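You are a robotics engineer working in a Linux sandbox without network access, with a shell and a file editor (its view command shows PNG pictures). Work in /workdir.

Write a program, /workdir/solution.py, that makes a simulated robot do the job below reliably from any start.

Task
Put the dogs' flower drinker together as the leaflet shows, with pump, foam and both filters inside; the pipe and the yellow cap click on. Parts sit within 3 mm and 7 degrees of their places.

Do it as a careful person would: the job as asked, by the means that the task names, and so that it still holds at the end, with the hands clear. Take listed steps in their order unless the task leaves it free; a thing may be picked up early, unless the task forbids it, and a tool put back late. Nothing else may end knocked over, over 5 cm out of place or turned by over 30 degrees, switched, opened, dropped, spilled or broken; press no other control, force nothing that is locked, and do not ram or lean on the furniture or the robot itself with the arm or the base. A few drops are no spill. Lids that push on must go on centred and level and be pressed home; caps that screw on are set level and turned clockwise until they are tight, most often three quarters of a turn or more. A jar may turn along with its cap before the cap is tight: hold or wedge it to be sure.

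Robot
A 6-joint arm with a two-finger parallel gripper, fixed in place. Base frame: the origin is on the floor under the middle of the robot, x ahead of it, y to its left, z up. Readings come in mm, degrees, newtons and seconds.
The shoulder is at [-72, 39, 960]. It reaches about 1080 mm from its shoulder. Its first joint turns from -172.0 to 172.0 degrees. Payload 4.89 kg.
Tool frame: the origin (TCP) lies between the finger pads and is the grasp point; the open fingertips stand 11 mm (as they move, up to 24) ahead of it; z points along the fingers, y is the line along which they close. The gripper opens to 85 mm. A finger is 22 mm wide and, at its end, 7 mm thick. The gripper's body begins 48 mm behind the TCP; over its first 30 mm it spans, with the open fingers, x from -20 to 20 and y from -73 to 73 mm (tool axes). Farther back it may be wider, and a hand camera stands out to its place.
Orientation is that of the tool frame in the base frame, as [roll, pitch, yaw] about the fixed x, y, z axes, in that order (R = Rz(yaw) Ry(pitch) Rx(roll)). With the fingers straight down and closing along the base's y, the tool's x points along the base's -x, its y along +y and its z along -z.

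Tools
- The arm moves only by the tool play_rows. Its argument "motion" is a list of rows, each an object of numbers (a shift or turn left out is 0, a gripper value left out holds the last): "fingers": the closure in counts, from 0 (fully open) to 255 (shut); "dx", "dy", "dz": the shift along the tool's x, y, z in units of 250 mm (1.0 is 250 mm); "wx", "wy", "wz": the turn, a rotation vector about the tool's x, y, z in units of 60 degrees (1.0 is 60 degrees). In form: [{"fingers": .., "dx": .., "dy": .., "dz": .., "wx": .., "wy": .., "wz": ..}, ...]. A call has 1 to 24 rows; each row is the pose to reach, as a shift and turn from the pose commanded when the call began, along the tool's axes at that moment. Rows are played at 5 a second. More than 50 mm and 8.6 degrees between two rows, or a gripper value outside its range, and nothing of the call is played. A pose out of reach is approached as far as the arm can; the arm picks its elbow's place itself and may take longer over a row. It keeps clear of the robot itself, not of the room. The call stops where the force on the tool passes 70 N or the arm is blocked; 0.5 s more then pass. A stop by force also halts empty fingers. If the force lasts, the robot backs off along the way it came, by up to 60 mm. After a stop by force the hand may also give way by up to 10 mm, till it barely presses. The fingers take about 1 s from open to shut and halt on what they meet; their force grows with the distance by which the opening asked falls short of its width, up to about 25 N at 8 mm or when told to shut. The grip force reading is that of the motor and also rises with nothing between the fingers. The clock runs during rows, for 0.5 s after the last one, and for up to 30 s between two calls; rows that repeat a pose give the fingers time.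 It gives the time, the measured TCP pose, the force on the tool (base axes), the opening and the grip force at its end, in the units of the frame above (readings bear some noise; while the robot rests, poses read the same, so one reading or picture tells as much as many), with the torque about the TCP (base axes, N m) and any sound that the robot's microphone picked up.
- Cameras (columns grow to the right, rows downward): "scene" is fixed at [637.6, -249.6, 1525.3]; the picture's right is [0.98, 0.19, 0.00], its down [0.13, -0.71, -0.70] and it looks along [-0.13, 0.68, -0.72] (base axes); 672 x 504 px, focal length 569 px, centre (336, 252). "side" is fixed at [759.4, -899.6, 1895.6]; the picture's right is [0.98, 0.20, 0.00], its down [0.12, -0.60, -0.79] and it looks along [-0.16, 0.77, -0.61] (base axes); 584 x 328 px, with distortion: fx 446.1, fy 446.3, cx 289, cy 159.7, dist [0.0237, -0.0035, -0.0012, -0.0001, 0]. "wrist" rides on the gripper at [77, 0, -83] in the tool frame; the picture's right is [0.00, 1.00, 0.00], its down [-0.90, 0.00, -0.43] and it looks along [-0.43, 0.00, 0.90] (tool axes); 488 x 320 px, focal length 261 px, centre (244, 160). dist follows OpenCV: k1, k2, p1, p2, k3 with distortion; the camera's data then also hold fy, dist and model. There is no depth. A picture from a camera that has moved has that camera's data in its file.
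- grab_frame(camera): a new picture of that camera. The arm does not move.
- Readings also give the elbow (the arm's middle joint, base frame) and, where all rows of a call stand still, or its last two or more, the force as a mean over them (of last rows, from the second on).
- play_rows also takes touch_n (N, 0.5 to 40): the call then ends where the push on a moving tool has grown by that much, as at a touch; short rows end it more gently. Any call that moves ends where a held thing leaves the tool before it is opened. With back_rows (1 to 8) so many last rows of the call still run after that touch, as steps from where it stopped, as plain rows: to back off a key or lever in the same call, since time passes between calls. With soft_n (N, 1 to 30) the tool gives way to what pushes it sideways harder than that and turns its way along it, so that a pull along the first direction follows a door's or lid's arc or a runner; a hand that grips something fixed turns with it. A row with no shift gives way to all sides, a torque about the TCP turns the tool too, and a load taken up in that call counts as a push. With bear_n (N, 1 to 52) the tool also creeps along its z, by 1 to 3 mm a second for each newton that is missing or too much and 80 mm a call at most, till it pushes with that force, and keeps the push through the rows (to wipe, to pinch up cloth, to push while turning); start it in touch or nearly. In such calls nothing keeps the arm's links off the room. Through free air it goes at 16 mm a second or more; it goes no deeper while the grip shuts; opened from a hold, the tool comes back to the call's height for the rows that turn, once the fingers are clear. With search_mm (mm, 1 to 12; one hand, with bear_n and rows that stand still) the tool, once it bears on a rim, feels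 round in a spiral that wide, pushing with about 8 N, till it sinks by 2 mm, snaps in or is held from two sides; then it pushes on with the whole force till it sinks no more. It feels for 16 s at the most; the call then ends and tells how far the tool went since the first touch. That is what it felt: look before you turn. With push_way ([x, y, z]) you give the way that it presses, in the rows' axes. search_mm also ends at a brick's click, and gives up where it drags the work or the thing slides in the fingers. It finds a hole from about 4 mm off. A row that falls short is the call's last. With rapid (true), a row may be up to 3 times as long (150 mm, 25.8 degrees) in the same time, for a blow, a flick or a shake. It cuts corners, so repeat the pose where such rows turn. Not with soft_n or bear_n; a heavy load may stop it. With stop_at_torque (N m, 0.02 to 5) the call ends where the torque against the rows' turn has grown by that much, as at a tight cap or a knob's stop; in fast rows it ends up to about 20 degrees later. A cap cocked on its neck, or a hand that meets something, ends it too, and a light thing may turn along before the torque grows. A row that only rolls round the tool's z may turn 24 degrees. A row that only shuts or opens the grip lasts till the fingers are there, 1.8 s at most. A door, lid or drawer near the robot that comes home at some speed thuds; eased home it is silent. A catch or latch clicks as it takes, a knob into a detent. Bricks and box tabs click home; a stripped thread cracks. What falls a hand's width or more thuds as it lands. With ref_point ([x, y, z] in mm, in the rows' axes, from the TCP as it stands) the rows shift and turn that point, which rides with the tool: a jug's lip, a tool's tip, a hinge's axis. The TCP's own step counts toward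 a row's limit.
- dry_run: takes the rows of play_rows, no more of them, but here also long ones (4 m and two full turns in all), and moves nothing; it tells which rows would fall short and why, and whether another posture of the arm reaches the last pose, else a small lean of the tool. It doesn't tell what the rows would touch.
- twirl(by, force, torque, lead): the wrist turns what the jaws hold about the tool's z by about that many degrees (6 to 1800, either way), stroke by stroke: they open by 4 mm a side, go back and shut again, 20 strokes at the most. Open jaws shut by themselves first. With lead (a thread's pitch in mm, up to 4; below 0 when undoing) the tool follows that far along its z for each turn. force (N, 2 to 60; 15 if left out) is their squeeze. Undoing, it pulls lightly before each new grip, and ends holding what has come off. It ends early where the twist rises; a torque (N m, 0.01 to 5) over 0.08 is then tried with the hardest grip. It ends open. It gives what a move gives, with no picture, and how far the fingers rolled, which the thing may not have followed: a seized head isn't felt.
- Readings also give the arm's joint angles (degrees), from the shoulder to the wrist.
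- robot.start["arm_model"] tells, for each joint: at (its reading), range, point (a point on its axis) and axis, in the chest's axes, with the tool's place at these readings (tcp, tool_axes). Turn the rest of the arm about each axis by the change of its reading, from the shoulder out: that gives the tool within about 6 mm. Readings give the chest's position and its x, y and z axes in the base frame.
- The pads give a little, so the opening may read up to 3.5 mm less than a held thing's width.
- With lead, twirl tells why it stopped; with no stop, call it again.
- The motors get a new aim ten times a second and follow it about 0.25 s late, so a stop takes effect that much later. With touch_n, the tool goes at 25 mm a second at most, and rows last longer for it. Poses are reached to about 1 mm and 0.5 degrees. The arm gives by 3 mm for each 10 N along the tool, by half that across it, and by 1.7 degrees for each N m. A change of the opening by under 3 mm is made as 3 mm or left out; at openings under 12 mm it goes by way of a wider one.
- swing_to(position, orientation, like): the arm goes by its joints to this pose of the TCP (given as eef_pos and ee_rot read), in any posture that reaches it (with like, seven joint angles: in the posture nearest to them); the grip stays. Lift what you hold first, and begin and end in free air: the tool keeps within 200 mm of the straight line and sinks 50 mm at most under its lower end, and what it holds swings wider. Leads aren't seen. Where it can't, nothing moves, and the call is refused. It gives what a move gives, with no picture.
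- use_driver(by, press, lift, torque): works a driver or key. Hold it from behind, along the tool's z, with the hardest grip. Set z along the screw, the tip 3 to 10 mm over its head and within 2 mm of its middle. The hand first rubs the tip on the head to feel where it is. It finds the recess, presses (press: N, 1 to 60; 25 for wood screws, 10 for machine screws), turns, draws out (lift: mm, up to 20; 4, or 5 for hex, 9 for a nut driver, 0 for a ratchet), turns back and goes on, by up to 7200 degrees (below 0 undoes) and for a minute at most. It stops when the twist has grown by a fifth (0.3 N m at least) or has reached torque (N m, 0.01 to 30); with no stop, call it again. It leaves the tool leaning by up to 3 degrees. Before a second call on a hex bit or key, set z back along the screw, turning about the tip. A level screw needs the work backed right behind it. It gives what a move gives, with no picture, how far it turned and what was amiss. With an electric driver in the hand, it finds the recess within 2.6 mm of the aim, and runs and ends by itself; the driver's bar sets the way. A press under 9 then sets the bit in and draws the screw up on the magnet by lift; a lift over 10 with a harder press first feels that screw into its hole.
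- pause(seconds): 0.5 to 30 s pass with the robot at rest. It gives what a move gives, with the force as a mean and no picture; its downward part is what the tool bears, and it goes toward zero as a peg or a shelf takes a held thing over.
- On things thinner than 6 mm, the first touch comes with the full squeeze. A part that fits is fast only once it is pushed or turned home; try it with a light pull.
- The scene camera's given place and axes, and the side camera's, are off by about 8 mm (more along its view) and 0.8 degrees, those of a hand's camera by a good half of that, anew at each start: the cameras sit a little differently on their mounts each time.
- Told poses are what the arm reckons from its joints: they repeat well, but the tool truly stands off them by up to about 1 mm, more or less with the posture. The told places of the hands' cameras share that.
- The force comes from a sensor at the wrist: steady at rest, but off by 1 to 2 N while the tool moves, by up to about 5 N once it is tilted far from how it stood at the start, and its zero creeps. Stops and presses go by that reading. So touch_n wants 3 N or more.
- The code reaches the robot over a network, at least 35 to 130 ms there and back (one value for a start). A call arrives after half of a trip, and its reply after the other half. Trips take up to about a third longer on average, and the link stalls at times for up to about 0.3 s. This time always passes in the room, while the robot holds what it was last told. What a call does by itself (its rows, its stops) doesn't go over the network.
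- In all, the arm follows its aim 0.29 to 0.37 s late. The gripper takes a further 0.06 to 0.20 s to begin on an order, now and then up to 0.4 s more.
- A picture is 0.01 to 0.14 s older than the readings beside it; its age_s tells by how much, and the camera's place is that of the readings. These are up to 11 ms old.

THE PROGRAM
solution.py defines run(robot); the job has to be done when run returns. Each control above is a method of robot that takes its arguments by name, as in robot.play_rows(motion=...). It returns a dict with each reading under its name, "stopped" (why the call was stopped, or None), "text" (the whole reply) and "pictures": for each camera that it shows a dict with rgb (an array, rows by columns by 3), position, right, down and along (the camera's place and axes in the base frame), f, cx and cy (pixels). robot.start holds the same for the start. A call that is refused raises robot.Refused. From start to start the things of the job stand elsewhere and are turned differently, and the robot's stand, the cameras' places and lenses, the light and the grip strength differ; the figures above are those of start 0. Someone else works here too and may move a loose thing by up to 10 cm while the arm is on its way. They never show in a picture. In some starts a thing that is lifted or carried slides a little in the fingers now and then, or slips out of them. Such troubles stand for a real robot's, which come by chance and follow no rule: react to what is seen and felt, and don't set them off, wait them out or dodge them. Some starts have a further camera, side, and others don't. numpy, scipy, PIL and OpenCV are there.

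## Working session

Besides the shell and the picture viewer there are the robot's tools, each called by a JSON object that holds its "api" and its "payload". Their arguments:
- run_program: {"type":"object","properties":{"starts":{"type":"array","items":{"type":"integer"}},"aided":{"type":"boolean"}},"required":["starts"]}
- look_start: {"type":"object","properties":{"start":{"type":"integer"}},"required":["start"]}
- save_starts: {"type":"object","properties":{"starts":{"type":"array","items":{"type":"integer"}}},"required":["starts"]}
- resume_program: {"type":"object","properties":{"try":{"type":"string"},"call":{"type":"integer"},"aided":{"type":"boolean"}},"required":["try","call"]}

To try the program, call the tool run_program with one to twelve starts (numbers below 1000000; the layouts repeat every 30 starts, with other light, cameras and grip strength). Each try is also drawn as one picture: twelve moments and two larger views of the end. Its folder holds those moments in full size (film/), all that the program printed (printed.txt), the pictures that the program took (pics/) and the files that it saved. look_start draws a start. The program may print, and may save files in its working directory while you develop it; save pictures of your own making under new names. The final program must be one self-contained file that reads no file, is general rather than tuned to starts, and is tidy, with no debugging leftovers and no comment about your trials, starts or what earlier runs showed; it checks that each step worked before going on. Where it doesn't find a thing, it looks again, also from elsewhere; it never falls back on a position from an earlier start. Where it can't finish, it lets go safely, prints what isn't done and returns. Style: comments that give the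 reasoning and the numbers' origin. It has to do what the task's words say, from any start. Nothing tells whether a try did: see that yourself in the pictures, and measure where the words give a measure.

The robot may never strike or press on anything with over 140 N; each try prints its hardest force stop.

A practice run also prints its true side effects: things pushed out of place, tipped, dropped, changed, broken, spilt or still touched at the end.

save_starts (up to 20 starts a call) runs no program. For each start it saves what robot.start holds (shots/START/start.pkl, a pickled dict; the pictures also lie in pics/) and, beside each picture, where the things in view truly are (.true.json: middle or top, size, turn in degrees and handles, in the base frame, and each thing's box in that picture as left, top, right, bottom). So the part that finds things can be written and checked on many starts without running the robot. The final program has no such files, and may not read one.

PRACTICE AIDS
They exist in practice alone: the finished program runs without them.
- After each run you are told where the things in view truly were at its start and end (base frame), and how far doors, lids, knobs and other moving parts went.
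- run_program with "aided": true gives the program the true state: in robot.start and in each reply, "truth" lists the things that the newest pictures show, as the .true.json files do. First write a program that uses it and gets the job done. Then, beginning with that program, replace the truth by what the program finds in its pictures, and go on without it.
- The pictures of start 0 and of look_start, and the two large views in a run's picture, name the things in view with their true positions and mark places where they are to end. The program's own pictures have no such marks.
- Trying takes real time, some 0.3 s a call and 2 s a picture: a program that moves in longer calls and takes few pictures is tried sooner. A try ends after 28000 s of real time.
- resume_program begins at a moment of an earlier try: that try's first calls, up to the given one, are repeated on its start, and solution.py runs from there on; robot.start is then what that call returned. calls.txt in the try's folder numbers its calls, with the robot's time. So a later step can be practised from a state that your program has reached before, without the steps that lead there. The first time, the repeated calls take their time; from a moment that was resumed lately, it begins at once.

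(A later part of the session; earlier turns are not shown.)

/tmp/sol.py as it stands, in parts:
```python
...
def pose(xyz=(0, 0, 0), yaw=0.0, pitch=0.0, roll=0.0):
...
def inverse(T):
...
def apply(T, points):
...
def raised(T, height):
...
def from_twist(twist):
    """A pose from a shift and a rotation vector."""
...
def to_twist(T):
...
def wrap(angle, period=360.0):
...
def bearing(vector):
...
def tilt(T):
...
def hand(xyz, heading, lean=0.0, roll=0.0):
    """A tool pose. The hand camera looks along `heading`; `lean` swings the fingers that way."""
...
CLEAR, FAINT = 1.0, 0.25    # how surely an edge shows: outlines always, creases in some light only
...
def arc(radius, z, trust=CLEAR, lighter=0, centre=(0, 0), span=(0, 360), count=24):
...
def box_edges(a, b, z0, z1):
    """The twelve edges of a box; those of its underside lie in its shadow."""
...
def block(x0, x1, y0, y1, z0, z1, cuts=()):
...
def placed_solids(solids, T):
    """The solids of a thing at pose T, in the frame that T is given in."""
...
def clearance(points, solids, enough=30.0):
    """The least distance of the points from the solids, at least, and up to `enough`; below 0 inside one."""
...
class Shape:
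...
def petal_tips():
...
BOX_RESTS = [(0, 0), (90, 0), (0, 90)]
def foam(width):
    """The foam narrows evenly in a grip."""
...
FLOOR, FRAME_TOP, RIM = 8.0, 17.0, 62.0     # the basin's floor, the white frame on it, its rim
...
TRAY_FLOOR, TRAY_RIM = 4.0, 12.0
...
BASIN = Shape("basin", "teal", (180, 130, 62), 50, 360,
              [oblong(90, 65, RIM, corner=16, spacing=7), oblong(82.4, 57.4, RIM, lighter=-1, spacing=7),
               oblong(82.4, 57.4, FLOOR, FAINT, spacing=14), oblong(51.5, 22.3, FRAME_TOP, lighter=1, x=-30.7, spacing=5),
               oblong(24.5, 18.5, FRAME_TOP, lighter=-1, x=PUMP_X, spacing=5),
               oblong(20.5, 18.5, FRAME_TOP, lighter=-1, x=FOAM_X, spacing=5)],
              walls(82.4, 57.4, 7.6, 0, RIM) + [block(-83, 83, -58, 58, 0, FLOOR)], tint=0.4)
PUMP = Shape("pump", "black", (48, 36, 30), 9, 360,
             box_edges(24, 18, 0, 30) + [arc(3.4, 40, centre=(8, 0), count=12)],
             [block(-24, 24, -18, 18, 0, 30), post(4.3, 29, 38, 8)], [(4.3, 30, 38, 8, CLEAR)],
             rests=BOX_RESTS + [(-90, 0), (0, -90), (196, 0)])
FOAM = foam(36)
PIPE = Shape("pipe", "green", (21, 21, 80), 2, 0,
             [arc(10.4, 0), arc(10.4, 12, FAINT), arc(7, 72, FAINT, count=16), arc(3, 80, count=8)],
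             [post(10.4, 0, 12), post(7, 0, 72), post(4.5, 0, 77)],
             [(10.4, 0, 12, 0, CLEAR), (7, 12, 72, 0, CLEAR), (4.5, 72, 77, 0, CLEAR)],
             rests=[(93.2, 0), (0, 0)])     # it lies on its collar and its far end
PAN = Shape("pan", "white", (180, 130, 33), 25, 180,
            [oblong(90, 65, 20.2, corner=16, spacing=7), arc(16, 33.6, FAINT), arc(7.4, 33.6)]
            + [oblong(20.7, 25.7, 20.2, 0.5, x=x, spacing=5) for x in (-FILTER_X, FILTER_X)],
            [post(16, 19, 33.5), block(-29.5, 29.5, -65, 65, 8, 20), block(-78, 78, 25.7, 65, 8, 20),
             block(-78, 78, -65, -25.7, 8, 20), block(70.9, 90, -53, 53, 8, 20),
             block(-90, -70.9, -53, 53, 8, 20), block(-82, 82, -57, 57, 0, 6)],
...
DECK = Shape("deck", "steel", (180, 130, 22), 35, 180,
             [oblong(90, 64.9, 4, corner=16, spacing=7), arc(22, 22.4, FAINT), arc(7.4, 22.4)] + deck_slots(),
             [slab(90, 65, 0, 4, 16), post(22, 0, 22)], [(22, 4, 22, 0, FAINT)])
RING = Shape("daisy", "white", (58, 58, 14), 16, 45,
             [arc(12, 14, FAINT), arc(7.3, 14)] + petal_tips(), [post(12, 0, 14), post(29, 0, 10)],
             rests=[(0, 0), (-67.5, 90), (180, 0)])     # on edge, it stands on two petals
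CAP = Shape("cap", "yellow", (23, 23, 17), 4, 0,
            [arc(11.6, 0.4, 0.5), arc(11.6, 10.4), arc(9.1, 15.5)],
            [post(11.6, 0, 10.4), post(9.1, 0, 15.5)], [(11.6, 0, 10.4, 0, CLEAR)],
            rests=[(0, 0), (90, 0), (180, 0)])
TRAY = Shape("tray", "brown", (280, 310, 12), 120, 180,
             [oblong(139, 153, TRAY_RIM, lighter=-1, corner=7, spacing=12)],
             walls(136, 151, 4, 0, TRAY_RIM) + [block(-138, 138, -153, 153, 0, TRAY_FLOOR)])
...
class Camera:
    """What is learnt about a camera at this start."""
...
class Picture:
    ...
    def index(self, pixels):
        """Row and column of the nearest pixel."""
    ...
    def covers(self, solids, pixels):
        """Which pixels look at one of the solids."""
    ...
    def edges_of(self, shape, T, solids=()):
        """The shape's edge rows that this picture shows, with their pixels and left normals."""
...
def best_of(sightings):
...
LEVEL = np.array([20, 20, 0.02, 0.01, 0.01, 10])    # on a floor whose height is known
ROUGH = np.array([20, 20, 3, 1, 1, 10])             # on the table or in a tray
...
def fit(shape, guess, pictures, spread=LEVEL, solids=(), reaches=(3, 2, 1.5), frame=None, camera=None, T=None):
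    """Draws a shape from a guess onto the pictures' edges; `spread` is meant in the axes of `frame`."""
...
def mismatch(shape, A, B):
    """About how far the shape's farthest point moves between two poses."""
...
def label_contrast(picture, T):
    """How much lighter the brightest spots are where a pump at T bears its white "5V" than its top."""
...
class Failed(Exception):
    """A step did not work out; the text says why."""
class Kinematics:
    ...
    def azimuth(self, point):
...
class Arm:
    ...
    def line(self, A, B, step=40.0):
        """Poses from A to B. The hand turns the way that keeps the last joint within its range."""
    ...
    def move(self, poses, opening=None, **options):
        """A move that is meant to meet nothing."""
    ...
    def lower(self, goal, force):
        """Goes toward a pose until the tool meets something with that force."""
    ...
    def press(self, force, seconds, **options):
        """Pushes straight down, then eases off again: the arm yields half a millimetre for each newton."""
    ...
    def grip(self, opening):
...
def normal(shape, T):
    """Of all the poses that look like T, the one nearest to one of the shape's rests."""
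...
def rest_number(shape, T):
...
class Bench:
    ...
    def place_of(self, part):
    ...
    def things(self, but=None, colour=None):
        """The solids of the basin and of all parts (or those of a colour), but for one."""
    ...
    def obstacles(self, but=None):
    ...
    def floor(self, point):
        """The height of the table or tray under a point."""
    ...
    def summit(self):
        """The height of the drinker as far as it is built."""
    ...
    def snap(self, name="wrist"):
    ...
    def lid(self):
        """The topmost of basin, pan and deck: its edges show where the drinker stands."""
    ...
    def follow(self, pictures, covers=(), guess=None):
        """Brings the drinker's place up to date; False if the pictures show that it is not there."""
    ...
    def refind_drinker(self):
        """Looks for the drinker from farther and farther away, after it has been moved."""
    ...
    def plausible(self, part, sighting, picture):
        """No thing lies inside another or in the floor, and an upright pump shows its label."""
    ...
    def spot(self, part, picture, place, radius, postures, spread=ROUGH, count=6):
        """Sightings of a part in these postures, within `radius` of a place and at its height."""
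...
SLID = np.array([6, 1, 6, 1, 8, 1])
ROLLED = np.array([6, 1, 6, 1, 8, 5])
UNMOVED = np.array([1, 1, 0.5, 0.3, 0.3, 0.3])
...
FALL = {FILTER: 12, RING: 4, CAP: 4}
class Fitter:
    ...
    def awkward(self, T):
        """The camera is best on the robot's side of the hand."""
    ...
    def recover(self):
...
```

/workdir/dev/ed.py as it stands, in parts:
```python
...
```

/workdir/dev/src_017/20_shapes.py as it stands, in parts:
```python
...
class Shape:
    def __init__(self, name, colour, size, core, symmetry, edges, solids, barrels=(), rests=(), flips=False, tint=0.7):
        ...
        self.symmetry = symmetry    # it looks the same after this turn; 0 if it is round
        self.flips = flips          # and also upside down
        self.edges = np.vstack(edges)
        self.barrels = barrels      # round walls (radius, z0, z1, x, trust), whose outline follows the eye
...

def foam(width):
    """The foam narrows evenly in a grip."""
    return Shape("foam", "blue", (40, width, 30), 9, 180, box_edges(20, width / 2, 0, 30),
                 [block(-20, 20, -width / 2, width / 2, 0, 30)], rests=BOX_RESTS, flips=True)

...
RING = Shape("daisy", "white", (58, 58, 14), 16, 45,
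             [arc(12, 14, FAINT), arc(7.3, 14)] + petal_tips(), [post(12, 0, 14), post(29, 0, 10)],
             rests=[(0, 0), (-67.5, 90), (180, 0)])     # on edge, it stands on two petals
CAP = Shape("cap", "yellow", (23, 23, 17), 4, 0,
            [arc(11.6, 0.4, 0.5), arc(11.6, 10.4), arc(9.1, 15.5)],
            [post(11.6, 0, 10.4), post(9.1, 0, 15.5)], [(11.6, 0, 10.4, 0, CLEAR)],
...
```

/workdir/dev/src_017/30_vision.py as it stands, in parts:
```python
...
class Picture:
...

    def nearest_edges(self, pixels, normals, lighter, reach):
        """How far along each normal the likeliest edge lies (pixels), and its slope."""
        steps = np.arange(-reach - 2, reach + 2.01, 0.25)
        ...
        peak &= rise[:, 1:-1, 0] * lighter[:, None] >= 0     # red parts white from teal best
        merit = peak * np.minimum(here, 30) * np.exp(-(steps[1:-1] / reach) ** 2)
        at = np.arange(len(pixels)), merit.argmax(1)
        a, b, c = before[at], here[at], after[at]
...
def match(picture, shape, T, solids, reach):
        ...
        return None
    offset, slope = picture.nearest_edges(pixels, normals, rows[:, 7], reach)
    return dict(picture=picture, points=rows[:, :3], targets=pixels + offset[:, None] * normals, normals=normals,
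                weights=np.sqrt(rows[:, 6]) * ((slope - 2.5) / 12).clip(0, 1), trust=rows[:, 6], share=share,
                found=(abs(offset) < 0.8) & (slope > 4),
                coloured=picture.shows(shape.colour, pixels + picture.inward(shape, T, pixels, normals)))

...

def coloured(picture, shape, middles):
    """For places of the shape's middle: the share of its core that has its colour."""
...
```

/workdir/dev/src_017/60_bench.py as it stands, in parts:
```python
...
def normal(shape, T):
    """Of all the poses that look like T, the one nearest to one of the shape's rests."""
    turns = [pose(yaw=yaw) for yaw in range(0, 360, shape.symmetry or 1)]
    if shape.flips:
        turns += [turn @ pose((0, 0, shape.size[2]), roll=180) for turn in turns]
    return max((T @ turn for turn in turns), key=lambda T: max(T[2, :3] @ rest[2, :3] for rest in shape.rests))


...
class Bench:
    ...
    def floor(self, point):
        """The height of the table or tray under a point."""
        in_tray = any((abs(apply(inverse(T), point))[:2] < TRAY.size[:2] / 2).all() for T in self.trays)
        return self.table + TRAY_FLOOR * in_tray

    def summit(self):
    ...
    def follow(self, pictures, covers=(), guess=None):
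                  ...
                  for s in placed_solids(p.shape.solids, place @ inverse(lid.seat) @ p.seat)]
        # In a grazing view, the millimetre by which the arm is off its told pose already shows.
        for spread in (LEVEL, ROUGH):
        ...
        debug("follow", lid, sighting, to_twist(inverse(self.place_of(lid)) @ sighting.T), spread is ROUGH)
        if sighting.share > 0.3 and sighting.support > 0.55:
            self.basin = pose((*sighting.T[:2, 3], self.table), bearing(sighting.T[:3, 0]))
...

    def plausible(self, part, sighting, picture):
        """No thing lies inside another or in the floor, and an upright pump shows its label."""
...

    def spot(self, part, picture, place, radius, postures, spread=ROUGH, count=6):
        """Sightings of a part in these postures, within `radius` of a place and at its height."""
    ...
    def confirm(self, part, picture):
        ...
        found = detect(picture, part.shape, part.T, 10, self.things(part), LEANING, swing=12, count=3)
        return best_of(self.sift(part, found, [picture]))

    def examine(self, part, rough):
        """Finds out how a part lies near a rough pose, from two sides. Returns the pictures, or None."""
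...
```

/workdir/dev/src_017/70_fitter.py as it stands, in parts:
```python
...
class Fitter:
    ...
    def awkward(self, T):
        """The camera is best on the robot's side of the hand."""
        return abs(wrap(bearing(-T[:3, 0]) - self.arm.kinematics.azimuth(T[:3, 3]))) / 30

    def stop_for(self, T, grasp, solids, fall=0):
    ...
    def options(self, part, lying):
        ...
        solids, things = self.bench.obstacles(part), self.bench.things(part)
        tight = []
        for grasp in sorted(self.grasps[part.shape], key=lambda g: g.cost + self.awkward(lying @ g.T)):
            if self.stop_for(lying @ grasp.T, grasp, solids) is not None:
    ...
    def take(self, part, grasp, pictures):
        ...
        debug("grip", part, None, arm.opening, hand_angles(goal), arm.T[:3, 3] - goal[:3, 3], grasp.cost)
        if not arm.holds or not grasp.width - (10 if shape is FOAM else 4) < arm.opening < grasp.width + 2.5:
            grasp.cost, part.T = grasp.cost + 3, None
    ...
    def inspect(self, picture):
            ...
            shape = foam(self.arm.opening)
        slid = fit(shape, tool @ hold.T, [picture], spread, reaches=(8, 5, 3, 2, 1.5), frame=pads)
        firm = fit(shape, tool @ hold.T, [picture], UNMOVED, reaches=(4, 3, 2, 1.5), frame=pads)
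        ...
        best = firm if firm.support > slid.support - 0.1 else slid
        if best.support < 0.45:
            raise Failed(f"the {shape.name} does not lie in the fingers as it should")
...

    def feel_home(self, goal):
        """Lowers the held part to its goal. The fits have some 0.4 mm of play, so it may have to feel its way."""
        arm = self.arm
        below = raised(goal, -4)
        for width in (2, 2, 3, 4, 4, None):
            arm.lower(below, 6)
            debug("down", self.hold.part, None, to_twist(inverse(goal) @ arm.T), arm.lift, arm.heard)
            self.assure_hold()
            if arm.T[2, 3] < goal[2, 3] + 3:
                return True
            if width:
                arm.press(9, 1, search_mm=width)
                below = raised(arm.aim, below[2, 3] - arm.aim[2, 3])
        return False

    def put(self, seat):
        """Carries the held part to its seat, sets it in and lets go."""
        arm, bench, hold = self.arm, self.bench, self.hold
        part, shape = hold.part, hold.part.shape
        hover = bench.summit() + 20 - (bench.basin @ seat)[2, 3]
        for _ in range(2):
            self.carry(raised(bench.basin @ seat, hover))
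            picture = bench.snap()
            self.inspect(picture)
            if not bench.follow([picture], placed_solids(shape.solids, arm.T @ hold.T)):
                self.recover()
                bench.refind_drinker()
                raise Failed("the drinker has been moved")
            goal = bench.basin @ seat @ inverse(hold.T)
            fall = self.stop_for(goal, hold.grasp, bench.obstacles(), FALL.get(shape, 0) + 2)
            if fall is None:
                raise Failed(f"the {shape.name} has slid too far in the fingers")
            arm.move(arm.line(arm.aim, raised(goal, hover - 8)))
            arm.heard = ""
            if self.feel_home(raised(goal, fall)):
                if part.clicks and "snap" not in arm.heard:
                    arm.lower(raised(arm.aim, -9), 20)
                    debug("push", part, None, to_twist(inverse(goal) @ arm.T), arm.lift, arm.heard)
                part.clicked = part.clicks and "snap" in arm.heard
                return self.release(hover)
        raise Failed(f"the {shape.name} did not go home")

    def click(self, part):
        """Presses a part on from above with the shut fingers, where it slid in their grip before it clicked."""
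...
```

```bash
cd /workdir && export OMP_NUM_THREADS=1 && cat > dev/cs.py <<'E'
import sys; sys.path[:0]=['dev']
from rp import *
G={'__name__':'sol'}; exec(source(),G); G['debug']=lambda *a:None
globals().update({k:v for k,v in G.items() if not k.startswith('__') and k not in('print','draw','show')})
NAMES={s.name:(n,s) for n,s in G['_NAMES'].items()}
def mk(p):
    c=Camera(); c.correction=p['corr']; c.gain=p['gain']; t=p['told']
    return Picture(dict(rgb=cv2.imdecode(p['rgb'],1),f=p['f'],cx=p['cx'],cy=p['cy'],position=t[:3,3],right=t[:3,0],down=t[:3,1],along=t[:3,2]),c,p['fingers'])
def cases(kind):
    for f in sorted(glob.glob('dev/cases/*.pkl')):
        for c in pickle.load(open(f,'rb')):
            if c['kind']==kind: yield dict(c,run=f[10:-4])
def truth_of(c,name,near):
    ts=[t for t in c['truth'] if t['name']==NAMES[name][0]]
    return min(ts,key=lambda t:np.linalg.norm(near-t['centre'])) if ts else None
E
cat > /tmp/t.py <<'E'
import sys; sys.path[:0]=['dev']
from cs import *
class A: pass
rows={}
for c in cases('held'):
    sh=NAMES[c['name']][1]; f=Fitter.__new__(Fitter); f.arm=A(); f.arm.T=c['tool']; f.arm.opening=c['opening']
    f.hold=A(); f.hold.T=c['T'].copy(); f.hold.part=A(); f.hold.part.shape=sh
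    out=[]; G['debug']=lambda w,p,s,*m: out.append((s,m))
    try: f.inspect(mk(c['pic'])); ok=1
    except Failed: ok=0
    T=c['tool']@f.hold.T; m=apply(T,sh.middle)+(0,0,5*(sh is PUMP)); t=truth_of(c,c['name'],m); tb=truth_of(c,'basin',m)
    if t is None: continue
    e=m-t['centre']
    if tb is not None: e[:2]-=c['basin'][:2,3]-tb['centre'][:2]
    dy=wrap(bearing(T[:3,0])-t['yaw'],sh.symmetry) if sh.symmetry else 0
    r=(np.hypot(*e[:2]),e[2],tilt(T)-t['tilt'],dy,max(s.support for s,_ in out))
    rows.setdefault(c['name'],[]).append(r)
    if r[0]>2 or abs(r[1])>2.5 or abs(r[2])>2 or abs(dy)>2 or not ok or r[4]<.65: print(c['run'],c['n'],c['name'],ok,np.array(r[:4]),' '.join('s%.2f c%.2f %s'%(s.support,s.colour,m[0]) for s,m in out))
for k,v in rows.items(): v=np.array(v); print(k,len(v),'rms',np.array2string(np.sqrt((v[:,:4]**2).mean(0)),precision=2),'sup %.2f'%v[:,4].mean())
E
cp /tmp/t.py dev/ev_held.py; python3 /tmp/t.py | cut -c1-190
```

```text
012_start29 63 pipe 1 [ 2.4  0.9 -0.7  0. ] s0.89 c1.17 [ 1.1 -0.2  0.4  0.4 -0.8 -0.4] s0.85 c1.11 [ 0.8 -0.4  0.3  0.2 -0.  -0.2]
014_start3 196 cap 1 [ 2.  -0.1  0.1  0. ] s0.95 c1.12 [-1.1  0.7  0.4 -0.1 -0.1 -0. ] s0.98 c1.14 [-0.7  0.7 -0.  -0.   0.  -0. ]
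014_start4 191 daisy 1 [ 2.2 -0.7 -0.6 -0.1] s0.95 c1.02 [ 0.6 -0.6 -0.5  0.3 -0.2 -0.5] s0.90 c1.02 [ 0.2 -0.7 -0.2  0.1 -0.1 -0.2]
014_start7 31 foam 1 [ 0.5  2.8  2.6 -0.2] s0.94 c1.12 [ 0.1  0.7 -3.3  0.4 -3.7  0.1] s0.69 c1.13 [-0.8  0.7 -0.5  0.1 -0.   0. ]
016_start14 64 pipe 1 [ 2.   1.1 -3.7  0. ] s0.73 c1.25 [ 1.9  0.6  1.6  0.4 -2.8 -0.5] s0.77 c1.10 [ 0.9  0.5  0.6  0.1 -0.  -0.1]
016_start14 86 pan 1 [1.8 2.5 1.5 0.7] s0.78 c1.30 [ 2.3  1.2  3.8 -0.9 -0.9 -0.1] s0.30 c1.16 [ 0.7  1.   0.2  0.  -0.   0.2]
017_start15 29 foam 1 [2.4 1.5 0.7 0.3] s0.91 c1.38 [ 1.5 -0.8 -1.6  0.2  0.5 -0.3] s0.69 c1.40 [ 0.4 -0.5 -0.4 -0.  -0.1 -0.1]
017_start18 27 foam 1 [ 2.2 -1.3 -3.5  0.4] s0.75 c1.01 [-2.2 -0.4 -1.1 -0.4  0.2 -0.5] s0.39 c0.82 [-0.4 -0.3  0.1 -0.   0.  -0. ]
017_start7 28 foam 1 [ 0.9  2.4  3.2 -0.6] s0.98 c1.19 [ 0.7  0.3 -3.4  0.  -3.2  0.3] s0.70 c1.11 [-0.   0.4 -0.3  0.  -0.   0. ]
017_start7 48 pump 1 [0.5 3.5 3.8 0.3] s0.67 c0.70 [ 2.2 -0.8 -2.1 -0.4 -3.8 -0.6] s0.55 c0.64 [-0.7 -0.4 -0.5 -0.  -0.   0. ]
017_start7 81 pump 1 [ 6.8  0.1  0.5 -0.6] s0.74 c0.82 [ 1.4 -0.9 -1.2 -0.3 -0.3  0.4] s0.45 c0.85 [ 0.3 -0.5 -0.2 -0.1 -0.1  0.1]
017_start7 96 pump 1 [ 8.6  1.  -1.9  0.1] s0.96 c1.23 [-0.2  1.2 -0.1 -0.  -2.2  0. ] s0.76 c1.24 [-0.5  1.2  0.2 -0.  -0.2  0. ]
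017_start7 180 pump 1 [ 7.3  0.5 -0.7 -0.4] s0.82 c0.72 [-0.5  0.1 -1.2  0.8 -1.2 -0.4] s0.66 c0.75 [-1.2  0.1 -0.8  0.1 -0.1 -0.1]
017_start7 203 pump 1 [ 8.   0.2 -0.8 -0. ] s0.83 c0.71 [ 0.6  0.3 -2.3 -0.1 -2.4  0. ] s0.75 c0.85 [ 0.1  0.2 -0.1 -0.1 -0.   0.1]
017_start7 238 pump 1 [ 7.7  0.   1.6 -0.4] s0.86 c0.65 [-0.6  1.1 -1.4  0.1 -1.6  0.4] s0.66 c0.69 [-1.5  1.  -0.8 -0.  -0.1  0.1]
017_start7 297 pipe 1 [ 7.6 -1.8 -0.9  0. ] s0.68 c1.19 [ 0.4  0.7 -1.4 -0.2 -1.4  0.2] s0.69 c1.23 [-0.4  0.6  0.1 -0.1 -0.   0.1]
017_start7 371 deck 0 [ 0.6  2.8  0.1 -4.7] s0.40 c1.41 [ 0.5  0.3  2.  -0.2 -0.8  1.8] s0.41 c1.39 [ 1.5  0.3  0.7  0.  -0.  -0.1]
foam 18 rms [1.09 1.26 1.36 0.4 ] sup 0.90
pump 23 rms [3.64 0.97 1.01 0.3 ] sup 0.86
pipe 25 rms [1.88 0.94 1.16 0.  ] sup 0.84
pan 17 rms [0.84 0.71 0.43 0.39] sup 0.95
filter 34 rms [0.9  0.68 0.37 0.42] sup 0.91
deck 17 rms [1.09 0.81 0.27 1.19] sup 0.84
daisy 16 rms [1.19 0.71 0.4  0.73] sup 0.87
cap 12 rms [1.27 0.73 0.51 0.  ] sup 0.91
```

```bash
cd /workdir && export OMP_NUM_THREADS=1 && cat > /tmp/e.py <<'E'
import sys; sys.path[:0]=['dev']
from ed import *
sub(V,'''    def nearest_edges(self, pixels, normals, lighter, reach):
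        """How far along each normal the likeliest edge lies (pixels), and its slope."""''','''    def nearest_edges(self, pixels, normals, lighter, reach, colour, inward):
        """How far along each normal the likeliest edge lies (pixels), and its slope.

        An edge that has the thing's colour on its inner side is likelier to be the thing's own."""''')
sub(V,'''        merit = peak * np.minimum(here, 30) * np.exp(-(steps[1:-1] / reach) ** 2)
''','''        own = self.shows(colour, line[:, 1:-1] + 1.3 * inward[:, None]) | (lighter != 0)[:, None]
        merit = peak * np.minimum(here, 30) * np.exp(-(steps[1:-1] / reach) ** 2) * np.where(own, 1, 0.15)
''')
sub(V,'''    offset, slope = picture.nearest_edges(pixels, normals, rows[:, 7], reach)
''','''    inward = picture.inward(shape, T, pixels, normals)
    offset, slope = picture.nearest_edges(pixels, normals, rows[:, 7], reach, shape.colour, inward)
''')
sub(V,'''                coloured=picture.shows(shape.colour, pixels + picture.inward(shape, T, pixels, normals)))''','''                coloured=picture.shows(shape.colour, pixels + inward))''')
E
cp src/30_vision.py /tmp/v_old.py; python3 /tmp/e.py; python3 dev/ev_held.py | cut -c1-190 | grep -v "017_start7 \(81\|96\|180\|203\|238\|297\)"
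```

```text
012_start29 63 pipe 1 [ 2.4  0.9 -0.7  0. ] s0.88 c1.17 [ 1.1 -0.2  0.3  0.4 -0.9 -0.4] s0.85 c1.10 [ 0.8 -0.4  0.3  0.2 -0.  -0.2]
014_start3 196 cap 1 [ 2.  -0.1  0.1  0. ] s0.95 c1.12 [-1.1  0.7  0.4 -0.1 -0.1 -0. ] s0.98 c1.14 [-0.7  0.7 -0.  -0.   0.  -0. ]
014_start4 191 daisy 1 [ 2.2 -0.7 -0.6 -0.1] s0.95 c1.02 [ 0.5 -0.6 -0.5  0.2 -0.2 -0.5] s0.90 c1.02 [ 0.2 -0.7 -0.2  0.1 -0.1 -0.2]
016_start14 64 pipe 1 [ 2.   1.  -3.8  0. ] s0.73 c1.25 [ 1.9  0.6  1.6  0.4 -2.8 -0.5] s0.74 c1.12 [ 1.   0.4  0.7  0.1 -0.1 -0.1]
017_start15 29 foam 1 [2.4 1.5 0.7 0.3] s0.91 c1.38 [ 1.5 -0.8 -1.6  0.2  0.5 -0.3] s0.69 c1.40 [ 0.4 -0.5 -0.4 -0.  -0.1 -0.1]
017_start18 27 foam 1 [ 2.  -1.5 -3.6  0.4] s0.75 c1.03 [-2.3 -0.4 -0.9 -0.4  0.2 -0.5] s0.39 c0.82 [-0.4 -0.3  0.1 -0.   0.  -0. ]
017_start7 48 pump 1 [ 2.1  1.9  0.1 -0.2] s0.65 c0.72 [ 2.2 -0.9 -2.1 -0.4 -3.8 -0.4] s0.56 c0.66 [-0.8 -0.4 -0.5 -0.  -0.  -0. ]
017_start7 371 deck 0 [ 0.6  2.8  0.1 -4.7] s0.40 c1.41 [ 0.5  0.3  2.  -0.2 -0.8  1.8] s0.41 c1.39 [ 1.5  0.3  0.7  0.  -0.  -0.1]
017_start7 408 daisy 1 [ 0.7 -0.6  0.1 10.5] s0.66 c1.13 [ 0.3  0.5 -2.  -0.5 -0.4  3.1] s0.59 c1.05 [-0.8  0.5 -0.7 -0.  -0.1 -0. ]
foam 18 rms [1.11 0.93 1.   0.39] sup 0.88
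pump 23 rms [3.65 0.73 0.62 0.29] sup 0.86
pipe 25 rms [1.85 0.93 1.15 0.  ] sup 0.84
pan 17 rms [0.88 0.67 0.34 0.38] sup 0.95
filter 34 rms [0.91 0.68 0.37 0.42] sup 0.90
deck 17 rms [1.09 0.81 0.27 1.19] sup 0.84
daisy 16 rms [1.16 0.61 0.4  2.67] sup 0.87
cap 12 rms [1.27 0.73 0.51 0.  ] sup 0.91
```

```bash
cd /workdir && export OMP_NUM_THREADS=1 && cat > /tmp/t.py <<'E'
import sys; sys.path[:0]=['dev']
from cs import *
ims=[]
for c in cases('held'):
    if (c['run'],c['n']) in (('017_start7',48),('017_start7',81),('017_start18',27)):
        sh=NAMES[c['name']][1]; sh=foam(c['opening']) if sh is FOAM else sh; p=mk(c['pic']); p.rgb=(255*(p.rgb/255)**0.6).astype(np.float32)
        ims.append(marks(G,p,sh,c['tool']@c['T'],scale=3)[400:880,500:960])
cv2.imwrite('v/a.png',np.hstack(ims))
E
rm -f v/a.png; python3 /tmp/t.py
```

```text
(no output)
```

View /workdir/v/a.png

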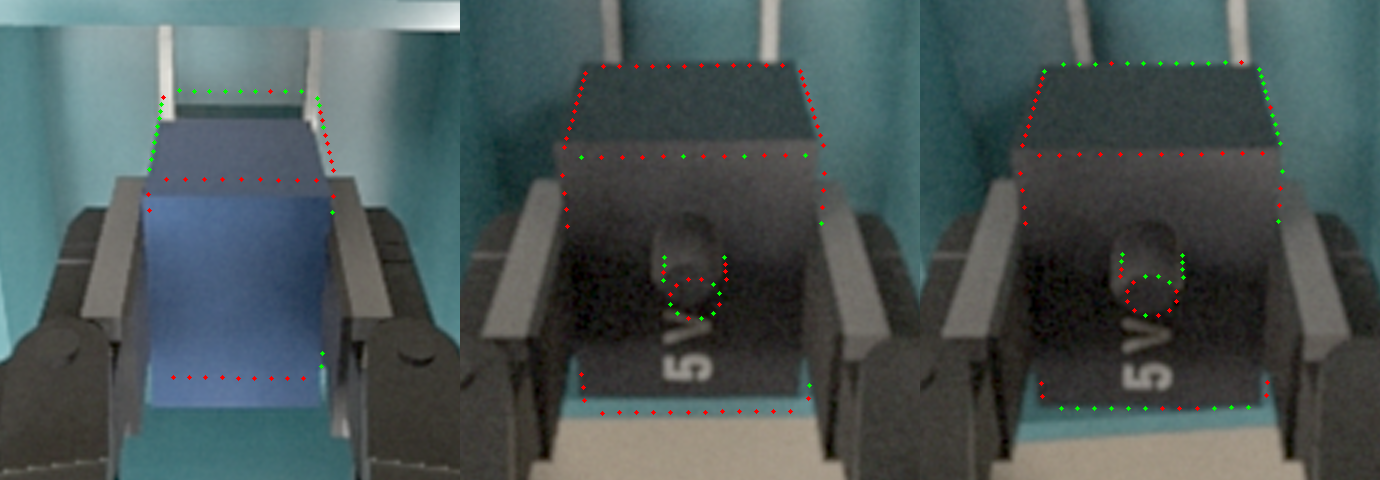

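```bash
cd /workdir && export OMP_NUM_THREADS=1 && cat > /tmp/e.py <<'E'
import sys; sys.path[:0]=['dev']
from ed import *
s=open(F).read()
a=s.index('        slid = fit(shape, tool @ hold.T'); b=s.index('        if best.support < 0.45:')
s=s[:a]+'''        # The part is close to the camera, so a small slide takes its edges far: start from many.
        turns = [(0, 0, yaw) for yaw in (-12, -6, 6, 12)] if spread is ROLLED else [(0, -7, 0), (0, 7, 0)]
        slides = [from_twist(np.r_[x, 0, z, turn]) for x in (0, -3, 3) for z in (0, 3, 6) for turn in [(0, 0, 0)] + turns]
        slid = max((fit(shape, tool @ hold.T, [picture], spread, (), (4, 3, 2, 1.5), pads,
                        T=pads @ slide @ inverse(pads) @ tool @ hold.T) for slide in slides),
                   key=lambda s: s.support + s.colour / 3 - mismatch(shape, tool @ hold.T, s.T) / 150)
        firm = fit(shape, tool @ hold.T, [picture], UNMOVED, (), (4, 3, 2, 1.5), pads)
        debug("held slid", hold.part, slid, to_twist(inverse(pads) @ slid.T @ inverse(tool @ hold.T) @ pads))
        debug("held firm", hold.part, firm, to_twist(inverse(pads) @ firm.T @ inverse(tool @ hold.T) @ pads))
        best = firm if firm.support > slid.support - 0.1 else slid
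'''+s[b:]
open(F,'w').write(s)
E
python3 /tmp/e.py; time python3 dev/ev_held.py | cut -c1-190 | grep -v "017_start7 \(81\|96\|180\|203\|238\|297\)"
```

```text
012_start29 63 pipe 1 [ 2.4  0.9 -0.7  0. ] s0.90 c1.24 [-0.5 -0.3  3.5  0.3  1.2 -0.4] s0.85 c1.10 [ 0.8 -0.4  0.3  0.2 -0.  -0.2]
014_start11 72 pipe 1 [ 3.9 -2.2  0.3  0. ] s0.89 c1.19 [-0.7  0.6  4.5  0.6  0.8 -0.8] s0.75 c1.12 [ 0.7  0.5 -0.2  0.2  0.1 -0.2]
014_start3 196 cap 1 [ 2.  -0.1  0.1  0. ] s0.98 c1.21 [-1.2  0.7  0.5 -0.   0.1 -0. ] s0.98 c1.14 [-0.7  0.7 -0.  -0.   0.  -0. ]
014_start4 191 daisy 1 [ 2.2 -0.7 -0.6 -0.1] s0.95 c1.02 [ 0.5 -0.6 -0.5  0.2 -0.2 -0.5] s0.90 c1.02 [ 0.2 -0.7 -0.2  0.1 -0.1 -0.2]
014_start7 31 foam 1 [ 0.5  2.8  2.6 -0.2] s0.94 c1.12 [ 0.1  0.7 -3.3  0.4 -3.7  0.1] s0.69 c1.13 [-0.9  0.7 -0.5  0.1 -0.  -0. ]
014_start7 171 pipe 1 [ 4.2 -3.4  0.4  0. ] s0.81 c1.24 [-1.   0.8  4.4  0.  -1.4 -0.3] s0.68 c1.14 [ 0.   0.9 -0.1 -0.  -0.   0. ]
016_start14 64 pipe 1 [ 0.4  0.5 -2.6  0. ] s0.88 c1.24 [-0.5  0.7  2.6  0.2  1.2 -0.4] s0.74 c1.12 [ 1.   0.4  0.7  0.1 -0.1 -0.1]
017_start15 29 foam 1 [2.5 1.5 0.8 0.3] s0.92 c1.38 [ 1.6 -0.8 -1.6  0.3  0.5 -0.3] s0.69 c1.40 [ 0.4 -0.5 -0.4 -0.  -0.1 -0.1]
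017_start7 28 foam 1 [ 0.9  2.4  3.2 -0.6] s0.98 c1.19 [ 0.7  0.3 -3.4  0.  -3.2  0.3] s0.70 c1.11 [-0.   0.4 -0.3  0.  -0.   0. ]
foam 18 rms [1.07 1.21 1.2  0.4 ] sup 0.93
pump 23 rms [3.65 0.6  0.68 0.36] sup 0.87
pipe 25 rms [2.11 1.21 1.   0.  ] sup 0.87
pan 17 rms [0.67 0.34 0.27 0.38] sup 0.96
filter 34 rms [0.91 0.68 0.37 0.42] sup 0.91
deck 17 rms [1.12 0.59 0.25 0.38] sup 0.88
daisy 16 rms [1.14 0.58 0.41 0.54] sup 0.90
cap 12 rms [1.27 0.73 0.51 0.  ] sup 0.92
real	0m53.457s
user	0m52.849s
sys	0m0.466s
```

```bash
cd /workdir && export OMP_NUM_THREADS=1 && cat > /tmp/e.py <<'E'
import sys; sys.path[:0]=['dev']
from ed import *
s=open(F).read()
a=s.index('        # The part is close to the camera'); b=s.index('        if best.support < 0.45:')
s=s[:a]+'''        # The part is close to the camera, so a small slide takes its edges far: start from many.
        turns = [(0, 0, yaw) for yaw in (-12, -6, 6, 12)] if spread is ROLLED else [(0, -7, 0), (0, 7, 0)]
        slides = [from_twist(np.r_[x, 0, z, turn]) for x in (0, -3, 3) for z in (0, 3, 6) for turn in [(0, 0, 0)] + turns]
        before = inverse(pads) @ tool @ hold.T
        found = [fit(shape, pads @ before, [picture], spread, (), (4, 3, 2, 1.5), pads, T=pads @ slide @ before)
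                 for slide in slides]
        found.append(fit(shape, pads @ before, [picture], UNMOVED, (), (4, 3, 2, 1.5), pads))

        def credit(sighting):
            """One picture tells depth poorly, so a slide has to earn its belief; upward it is unlikely."""
            slide = to_twist(inverse(pads) @ sighting.T @ inverse(before))
            doubt = np.hypot(slide[0], slide[2]) / 30 + max(0, -slide[2]) / 30 + np.linalg.norm(slide[3:]) / 60
            return sighting.support + sighting.colour / 3 - doubt

        best = max(found, key=credit)
        debug("held slid", hold.part, best, to_twist(inverse(pads) @ best.T @ inverse(before)), "firm %.2f" % found[-1].support)
'''+s[b:]
open(F,'w').write(s)
sub(S,'''def foam(width):
    """The foam narrows evenly in a grip."""
    return Shape("foam", "blue", (40, width, 30), 9, 180, box_edges(20, width / 2, 0, 30),
                 [block(-20, 20, -width / 2, width / 2, 0, 30)], rests=BOX_RESTS, flips=True)''','''BULGE = 0.0
def foam(width):
    """The foam narrows evenly in a grip."""
    e = BULGE * (36 - width)
    return Shape("foam", "blue", (40, width, 30), 9, 180, box_edges(20 + e, width / 2, -.75 * e, 30 + .75 * e),
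                 [block(-20 - e, 20 + e, -width / 2, width / 2, -.75 * e, 30 + .75 * e)], rests=BOX_RESTS, flips=True)''')
E
python3 /tmp/e.py; (python3 dev/ev_held.py | cut -c1-190 | grep -v "017_start7 \(81\|96\|180\|203\|238\|297\)" > /tmp/o1 &
cat > /tmp/t.py <<'E'
import sys; sys.path[:0]=['dev']
from cs import *
C=[c for c in cases('held') if c['name']=='foam']
for k in (0,.05,.1,.15):
    G['BULGE']=k; R=[]
    for c in C:
        pads=c['tool']@pose((0,0,15)); s=fit(G['foam'](c['opening']),c['tool']@c['T'],[mk(c['pic'])],SLID,(),(5,3,2,1.5),pads)
        R.append([s.support,*to_twist(inverse(pads)@s.T@inverse(c['tool']@c['T'])@pads)[[0,2,4]]])
    print(k,np.array2string(np.median(R,0),precision=2),np.array2string(np.mean(R,0),precision=2))
E
python3 /tmp/t.py; wait); cat /tmp/o1
```

```text
0 [ 0.89 -0.01 -1.17 -0.31] [ 0.88 -0.1  -1.38 -0.7 ]
0.05 [ 0.9  -0.44 -0.51  0.73] [ 0.88 -0.41 -0.61  0.34]
0.1 [ 0.9  -0.83  0.24  1.48] [ 0.88 -0.76  0.1   1.14]
0.15 [ 0.88 -1.29  0.73  2.13] [ 0.86 -1.21  0.81  1.74]
012_start16 175 deck 1 [ 2.2  0.6  0.2 -0.5] s0.92 c1.43 [-0.3  0.8  4.2 -0.1  0.1  0.2]
012_start29 63 pipe 1 [ 2.2  0.7 -0.2  0. ] s0.90 c1.17 [ 1.  -0.2  0.5  0.4 -0.5 -0.4]
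014_start11 72 pipe 1 [ 3.9 -2.2  0.3  0. ] s0.89 c1.19 [-0.7  0.6  4.5  0.6  0.8 -0.8]
014_start4 191 daisy 1 [ 2.4 -0.9 -0.2  0.1] s0.92 c1.02 [ 0.  -0.6  0.1  0.5 -0.4 -0.4]
016_start14 64 pipe 1 [ 0.4  0.5 -2.6  0. ] s0.88 c1.24 [-0.5  0.7  2.6  0.2  1.2 -0.4]
017_start15 29 foam 1 [2.5 1.5 0.8 0.3] s0.92 c1.38 [ 1.6 -0.8 -1.6  0.3  0.5 -0.3]
017_start15 113 filter 1 [ 0.8 -1.1  2.3 -0.3] s0.93 c1.43 [-0.8 -0.7  0.2  0.2 -2.  -0.6]
foam 18 rms [1.09 0.86 0.84 0.38] sup 0.89
pump 23 rms [3.65 0.63 0.73 0.38] sup 0.85
pipe 25 rms [1.58 1.15 0.78 0.  ] sup 0.85
pan 17 rms [0.77 0.46 0.27 0.38] sup 0.96
filter 34 rms [0.89 0.72 0.72 0.39] sup 0.90
deck 17 rms [1.15 0.62 0.35 0.37] sup 0.88
daisy 16 rms [1.14 0.51 0.41 0.44] sup 0.89
cap 12 rms [1.28 0.84 0.55 0.  ] sup 0.92
```

```bash
cd /workdir && export OMP_NUM_THREADS=1 && cat > /tmp/e.py <<'E'
import sys; sys.path[:0]=['dev']
from ed import *
sub(S,'''BULGE = 0.0
def foam(width):
    """The foam narrows evenly in a grip."""
    e = BULGE * (36 - width)
    return Shape("foam", "blue", (40, width, 30), 9, 180, box_edges(20 + e, width / 2, -.75 * e, 30 + .75 * e),
                 [block(-20 - e, 20 + e, -width / 2, width / 2, -.75 * e, 30 + .75 * e)], rests=BOX_RESTS, flips=True)''','''def foam(width):
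    """The foam narrows evenly in a grip."""
    return Shape("foam", "blue", (40, width, 30), 9, 180, box_edges(20, width / 2, 0, 30),
                 [block(-20, 20, -width / 2, width / 2, 0, 30)], rests=BOX_RESTS, flips=True)''')
sub(F,'''        found.append(fit(shape, pads @ before, [picture], UNMOVED, (), (4, 3, 2, 1.5), pads))
''','''        firm = fit(shape, pads @ before, [picture], UNMOVED, (), (4, 3, 2, 1.5), pads)
''')
sub(F,'''            return sighting.support + sighting.colour / 3 - doubt

        best = max(found, key=credit)''','''            return sighting.support + sighting.colour / 3 - doubt + 0.04 * (sighting is firm)

        best = max([firm, *found], key=credit)''')
sub(F,'found[-1].support','firm.support')
s=open(B).read()
a=s.index('        # In a grazing view, the millimetre'); b=s.index('        if sighting.share > 0.3 and')
s=s[:a]+'''        sighting = track(lid.shape, place, pictures, solids + list(covers))
        debug("follow", lid, sighting, to_twist(inverse(self.place_of(lid)) @ sighting.T))
'''+s[b:]
open(B,'w').write(s)
sub(V,'''def coloured(picture''','''def track(shape, place, pictures, solids):
    """Fits a thing that stands on the table, and may have been pushed by some 15 mm and 10 degrees."""
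    def near(T, spread):
        return fit(shape, place, pictures, spread, solids, (4, 3, 2, 1.5), T=T)

    best = near(place, LEVEL)
    if best.support < 0.85 and best.share > 0.3:
        pushes = itertools.product((0, -7, 7, -14, 14), (0, -7, 7, -14, 14), (0, -4, 4, -8, 8))
        pushed = max((near(place @ pose((x, y, 0), yaw), LEVEL) for x, y, yaw in pushes), key=lambda s: s.support)
        best = pushed if pushed.support > best.support + 0.08 else best
    # In a grazing view, the millimetre by which the arm is off its told pose already shows.
    return best if best.support > 0.7 else max(best, near(best.T, ROUGH), key=lambda s: s.support)


def coloured(picture''')
E
python3 /tmp/e.py; cat > dev/ev_follow.py <<'E'
import sys,time; sys.path[:0]=['dev']
from cs import *
rng=np.random.default_rng(0); n=bad=0; S=[]; t0=time.time()
for i,c in enumerate(cases('follow')):
    if c['place'] is None or i%2!=int(sys.argv[1]): continue
    sh=NAMES[c['name']][1]; t=truth_of(c,'basin',c['place'][:3,3]); P=[mk(p) for p in c['pics']]
    if t is None: continue
    for push in (0,1) if i%6<2 else (0,):
        g0=c['place']@pose((*rng.uniform(-9,9,2)*push,0),rng.uniform(-7,7)*push)
        s=track(sh,g0,P,c['solids']); e=s.T[:2,3]-t['centre'][:2]; dy=wrap(bearing(s.T[:3,0])-t['yaw'],180); n+=1
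        if s.share>.3: S.append(s.support)
        if s.share>.3 and (np.hypot(*e)>3 or abs(dy)>1.3 or s.support<.7): bad+=1; print(c['run'],c['n'],c['name'],push,len(P),'s%.2f v%.2f'%(s.support,s.share),e,'%.1f'%dy)
print(n,bad,np.percentile(S,[1,5,25,50])*100,time.time()-t0)
E
(python3 dev/ev_follow.py 0 > /tmp/o1 2>&1 & python3 dev/ev_follow.py 1 > /tmp/o2 2>&1; wait); cat /tmp/o1 /tmp/o2
```

```text
012_start16 215 deck 0 1 s0.96 v0.54 [-1.5 -0.5] -1.3
017_start17 85 basin 1 1 s0.74 v0.49 [-3.1 -1.6] 0.4
017_start17 185 deck 0 1 s0.97 v0.50 [-1.2 -2.9] 0.5
017_start7 203 basin 0 1 s0.70 v0.60 [6.8 4.3] 0.2
200 4 [71.9 77.  84.2 92.6] 223.75689458847046
012_start16 205 deck 0 2 s0.99 v0.81 [-1.2 -0.6] -1.4
012_start16 222 deck 0 2 s0.98 v0.82 [-1.1 -0.6] -1.4
014_start4 191 deck 0 1 s1.00 v0.82 [-0.9 -3.2] -0.1
014_start4 191 deck 1 1 s1.00 v0.82 [-0.9 -3.2] -0.1
199 4 [71.7 74.3 82.7 91.9] 203.7221839427948
```

```bash
cd /workdir && export OMP_NUM_THREADS=1 && cat > /tmp/e.py <<'E'
import sys; sys.path[:0]=['dev']
from ed import *
s=open(B).read()
a=s.index('    def plausible('); b=s.index('    def spot(')
s=s[:a]+'''    def plausible(self, part, T, pictures):
        """No thing lies inside another or in the floor, and an upright pump shows its label."""
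        shape, slack = part.shape, 3 if len(pictures) > 1 else 7     # one picture tells depth poorly
        bored = shape in (PAN, DECK, RING, CAP)     # the pipe goes through their middles
        points = apply(T, shape.edges[:, :3] if bored else np.vstack([shape.edges[:, :3], shape.middle]))
        return (clearance(points, self.things(part)) > -min(slack, 4)
                and apply(T, shape.points)[:, 2].min() > self.floor(apply(T, shape.middle)) - slack
                and (shape is not PUMP or tilt(T) > 45 or label_contrast(pictures[0], T) > 1.45))

    def stands_out(self, part, T, picture):
        """0 to 1: how far a part's colour ends at its outline, and is not just that of its twin."""
        shape = part.shape
        _, pixels, normals, _ = picture.edges_of(shape, T, self.things(part))
        if shape.colour in ("white", "steel") or len(pixels) < 10:      # too much else is grey
            return 1.0
        step, twins = picture.inward(shape, T, pixels, normals), self.things(part, shape.colour)
        outline = ~picture.covers(placed_solids(shape.solids, T), pixels - step)
        inner, outer = pixels + 2 * step, (pixels - 2.5 * step)[outline]
        outer = outer[~picture.covers(twins + picture.fingers, outer)]
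        # Shaded steel and white pass for black too, but are lighter than a black part beside them.
        lightest = np.percentile(picture.soft[picture.index(inner)][:, 1], 75)
        spilt = picture.shows(shape.pure_colour, outer) & (picture.soft[picture.index(outer)][:, 1] < 1.3 * lightest)
        return (1 - 0.8 * spilt.sum() / max(len(outer), 10)) * min(1.0, 2.5 * (1 - picture.covers(twins, inner).mean()))

    def sift(self, part, sightings, pictures):
        """The sightings of a part that can be true, the best first. In doubt it has not tumbled."""
        kept = [s for s in sightings if s.merit > 0.3 and self.plausible(part, s.T, pictures)]
        for sighting in kept:
            sighting.merit *= np.mean([self.stands_out(part, sighting.T, picture) for picture in pictures])
            if rest_number(part.shape, normal(part.shape, sighting.T)):
                sighting.merit *= 0.85 if part.shape is PUMP else 0.95
        return sorted(kept, key=lambda s: -s.merit)

'''+s[b:]
open(B,'w').write(s)
sub(B,'''        return best_of(self.sift(part, found, [picture]))

    def examine''','''        return best_of(s for s in found if self.plausible(part, s.T, [picture]))

    def examine''')
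sub(B,'''        """The height of the table or tray under a point."""
        in_tray = any((abs(apply(inverse(T), point))[:2] < TRAY.size[:2] / 2).all() for T in self.trays)
        return self.table + TRAY_FLOOR * in_tray
''','''        """The height of the table, or of the floor of the tray or basin, under a point."""
        floors = [(T, TRAY, TRAY_FLOOR) for T in self.trays] + [(self.basin, BASIN, FLOOR)]
        return self.table + max(z * (abs(apply(inverse(T), point)) < shape.size / 2)[:2].all() for T, shape, z in floors)
''')
sub(B,'''    turns = [pose(yaw=yaw) for yaw in range(0, 360, shape.symmetry or 1)]
    if shape.flips:
        turns += [turn @ pose((0, 0, shape.size[2]), roll=180) for turn in turns]
    return max((T @ turn for turn in turns), key=lambda T: max(T[2, :3] @ rest[2, :3] for rest in shape.rests))
''','''    poses = T @ shape.likes
    return poses[(poses[:, 2, :3] @ np.array(shape.rests)[:, 2, :3].T).max(1).argmax()]
''')
sub(S,'''        self.flips = flips          # and also upside down
''','''        turns = [pose(yaw=yaw) for yaw in range(0, 360, symmetry or 1)]
        self.likes = np.array(turns + [turn @ pose((0, 0, size[2]), roll=180) for turn in turns if flips])
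''')
sub(S,'''[arc(12, 14, FAINT), arc(7.3, 14)] + petal_tips()''','''[arc(12, 14, FAINT), arc(7.3, 14), arc(7.3, 0)] + petal_tips()''')
sub(S,'''arc(11.6, 10.4), arc(9.1, 15.5)],''','''arc(11.6, 10.4), arc(9.1, 15.5), arc(7.3, 0, 0.5)],''')
sub(F,'''        """The camera is best on the robot's side of the hand."""
        return abs(wrap(bearing(-T[:3, 0]) - self.arm.kinematics.azimuth(T[:3, 3]))) / 30
''','''        """The camera is best on the robot's side of the hand; opposite, the last joint's range ends."""
        return (wrap(bearing(-T[:3, 0]) - self.arm.kinematics.azimuth(T[:3, 3])) / 60) ** 2
''')
sub(F,'''        tight = []
        for grasp in sorted(self.grasps[part.shape], key=lambda g: g.cost + self.awkward(lying @ g.T)):''','''        ends, tight = [lying] + [self.bench.basin @ part.seat] * (len(part.shape.likes) == 1), []
        for grasp in sorted(self.grasps[part.shape], key=lambda g: g.cost + sum(self.awkward(T @ g.T) for T in ends)):''')
s=open(F).read()
a=s.index('    def feel_home('); b=s.index('    def click(')
s=s[:a]+'''    def feel_home(self, goal):
        """Lowers the held part to its goal. The fits have some 0.4 mm of play, so it may have to feel its way.

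        Feeling drags the light basin along, so it is tried only twice at any one height."""
        arm, below, in_vain = self.arm, raised(goal, -7), 0
        while True:
            height = arm.T[2, 3]
            touched = arm.lower(below, 6)
            debug("down", self.hold.part, None, to_twist(inverse(goal) @ arm.T), arm.lift, arm.heard, bool(touched))
            self.assure_hold()
            if arm.T[2, 3] < goal[2, 3] + 3:
                return bool(touched) or "snap" in arm.heard
            in_vain = 0 if arm.T[2, 3] < height - 1.5 else in_vain + 1
            if in_vain == 2:
                return False
            height = arm.T[2, 3]
            arm.press(9, 1, search_mm=2 + 1.5 * in_vain)
            in_vain = -1 if arm.T[2, 3] < height - 2 else in_vain
            below = raised(arm.aim, below[2, 3] - arm.aim[2, 3])

    def put(self, seat):
        """Carries the held part to its seat, sets it in and lets go."""
        arm, bench, hold = self.arm, self.bench, self.hold
        part, shape = hold.part, hold.part.shape
        hover = bench.summit() + 20 - (bench.basin @ seat)[2, 3]
        for _ in range(2):
            self.carry(raised(bench.basin @ seat, hover))
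            picture = bench.snap()
            self.inspect(picture)
            if not bench.follow([picture], placed_solids(shape.solids, arm.T @ hold.T)):
                break
            goal = bench.basin @ seat @ inverse(hold.T)
            fall = self.stop_for(goal, hold.grasp, bench.obstacles(), FALL.get(shape, 0) + 2)
            if fall is None:
                raise Failed(f"the {shape.name} has slid too far in the fingers")
            arm.move(arm.line(arm.aim, raised(goal, hover - 8)))
            arm.heard = ""
            if self.feel_home(raised(goal, fall)):
                if part.clicks and "snap" not in arm.heard:
                    arm.lower(raised(arm.aim, -9), 20)
                    debug("push", part, None, to_twist(inverse(goal) @ arm.T), arm.lift, arm.heard)
                part.clicked = part.clicks and "snap" in arm.heard
                return self.release(hover)
        self.recover()
        bench.refind_drinker()      # it may have been moved
        raise Failed(f"the {shape.name} did not go home")

'''+s[b:]
open(F,'w').write(s)
sub(F,'''        if not arm.holds or not grasp.width - (10 if shape is FOAM else 4) < arm.opening < grasp.width + 2.5:''','''        if not arm.holds or not -(10 if shape in (FOAM, PIPE) else 4) < arm.opening - grasp.width < 2.5:''')
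E
python3 /tmp/e.py; grep -n "flips\|plausible" src/*.py | cut -c1-140
```

```text
src/20_shapes.py:100:    def __init__(self, name, colour, size, core, symmetry, edges, solids, barrels=(), rests=(), flips=False, tint=0.7):
src/20_shapes.py:110:        self.likes = np.array(turns + [turn @ pose((0, 0, size[2]), roll=180) for turn in turns if flips])
src/20_shapes.py:156:                 [block(-20, 20, -width / 2, width / 2, 0, 30)], rests=BOX_RESTS, flips=True)
src/20_shapes.py:189:               rests=BOX_RESTS, flips=True)
src/60_bench.py:202:    def plausible(self, part, T, pictures):
src/60_bench.py:228:        kept = [s for s in sightings if s.merit > 0.3 and self.plausible(part, s.T, pictures)]
src/60_bench.py:273:        return best_of(s for s in found if self.plausible(part, s.T, [picture]))
```

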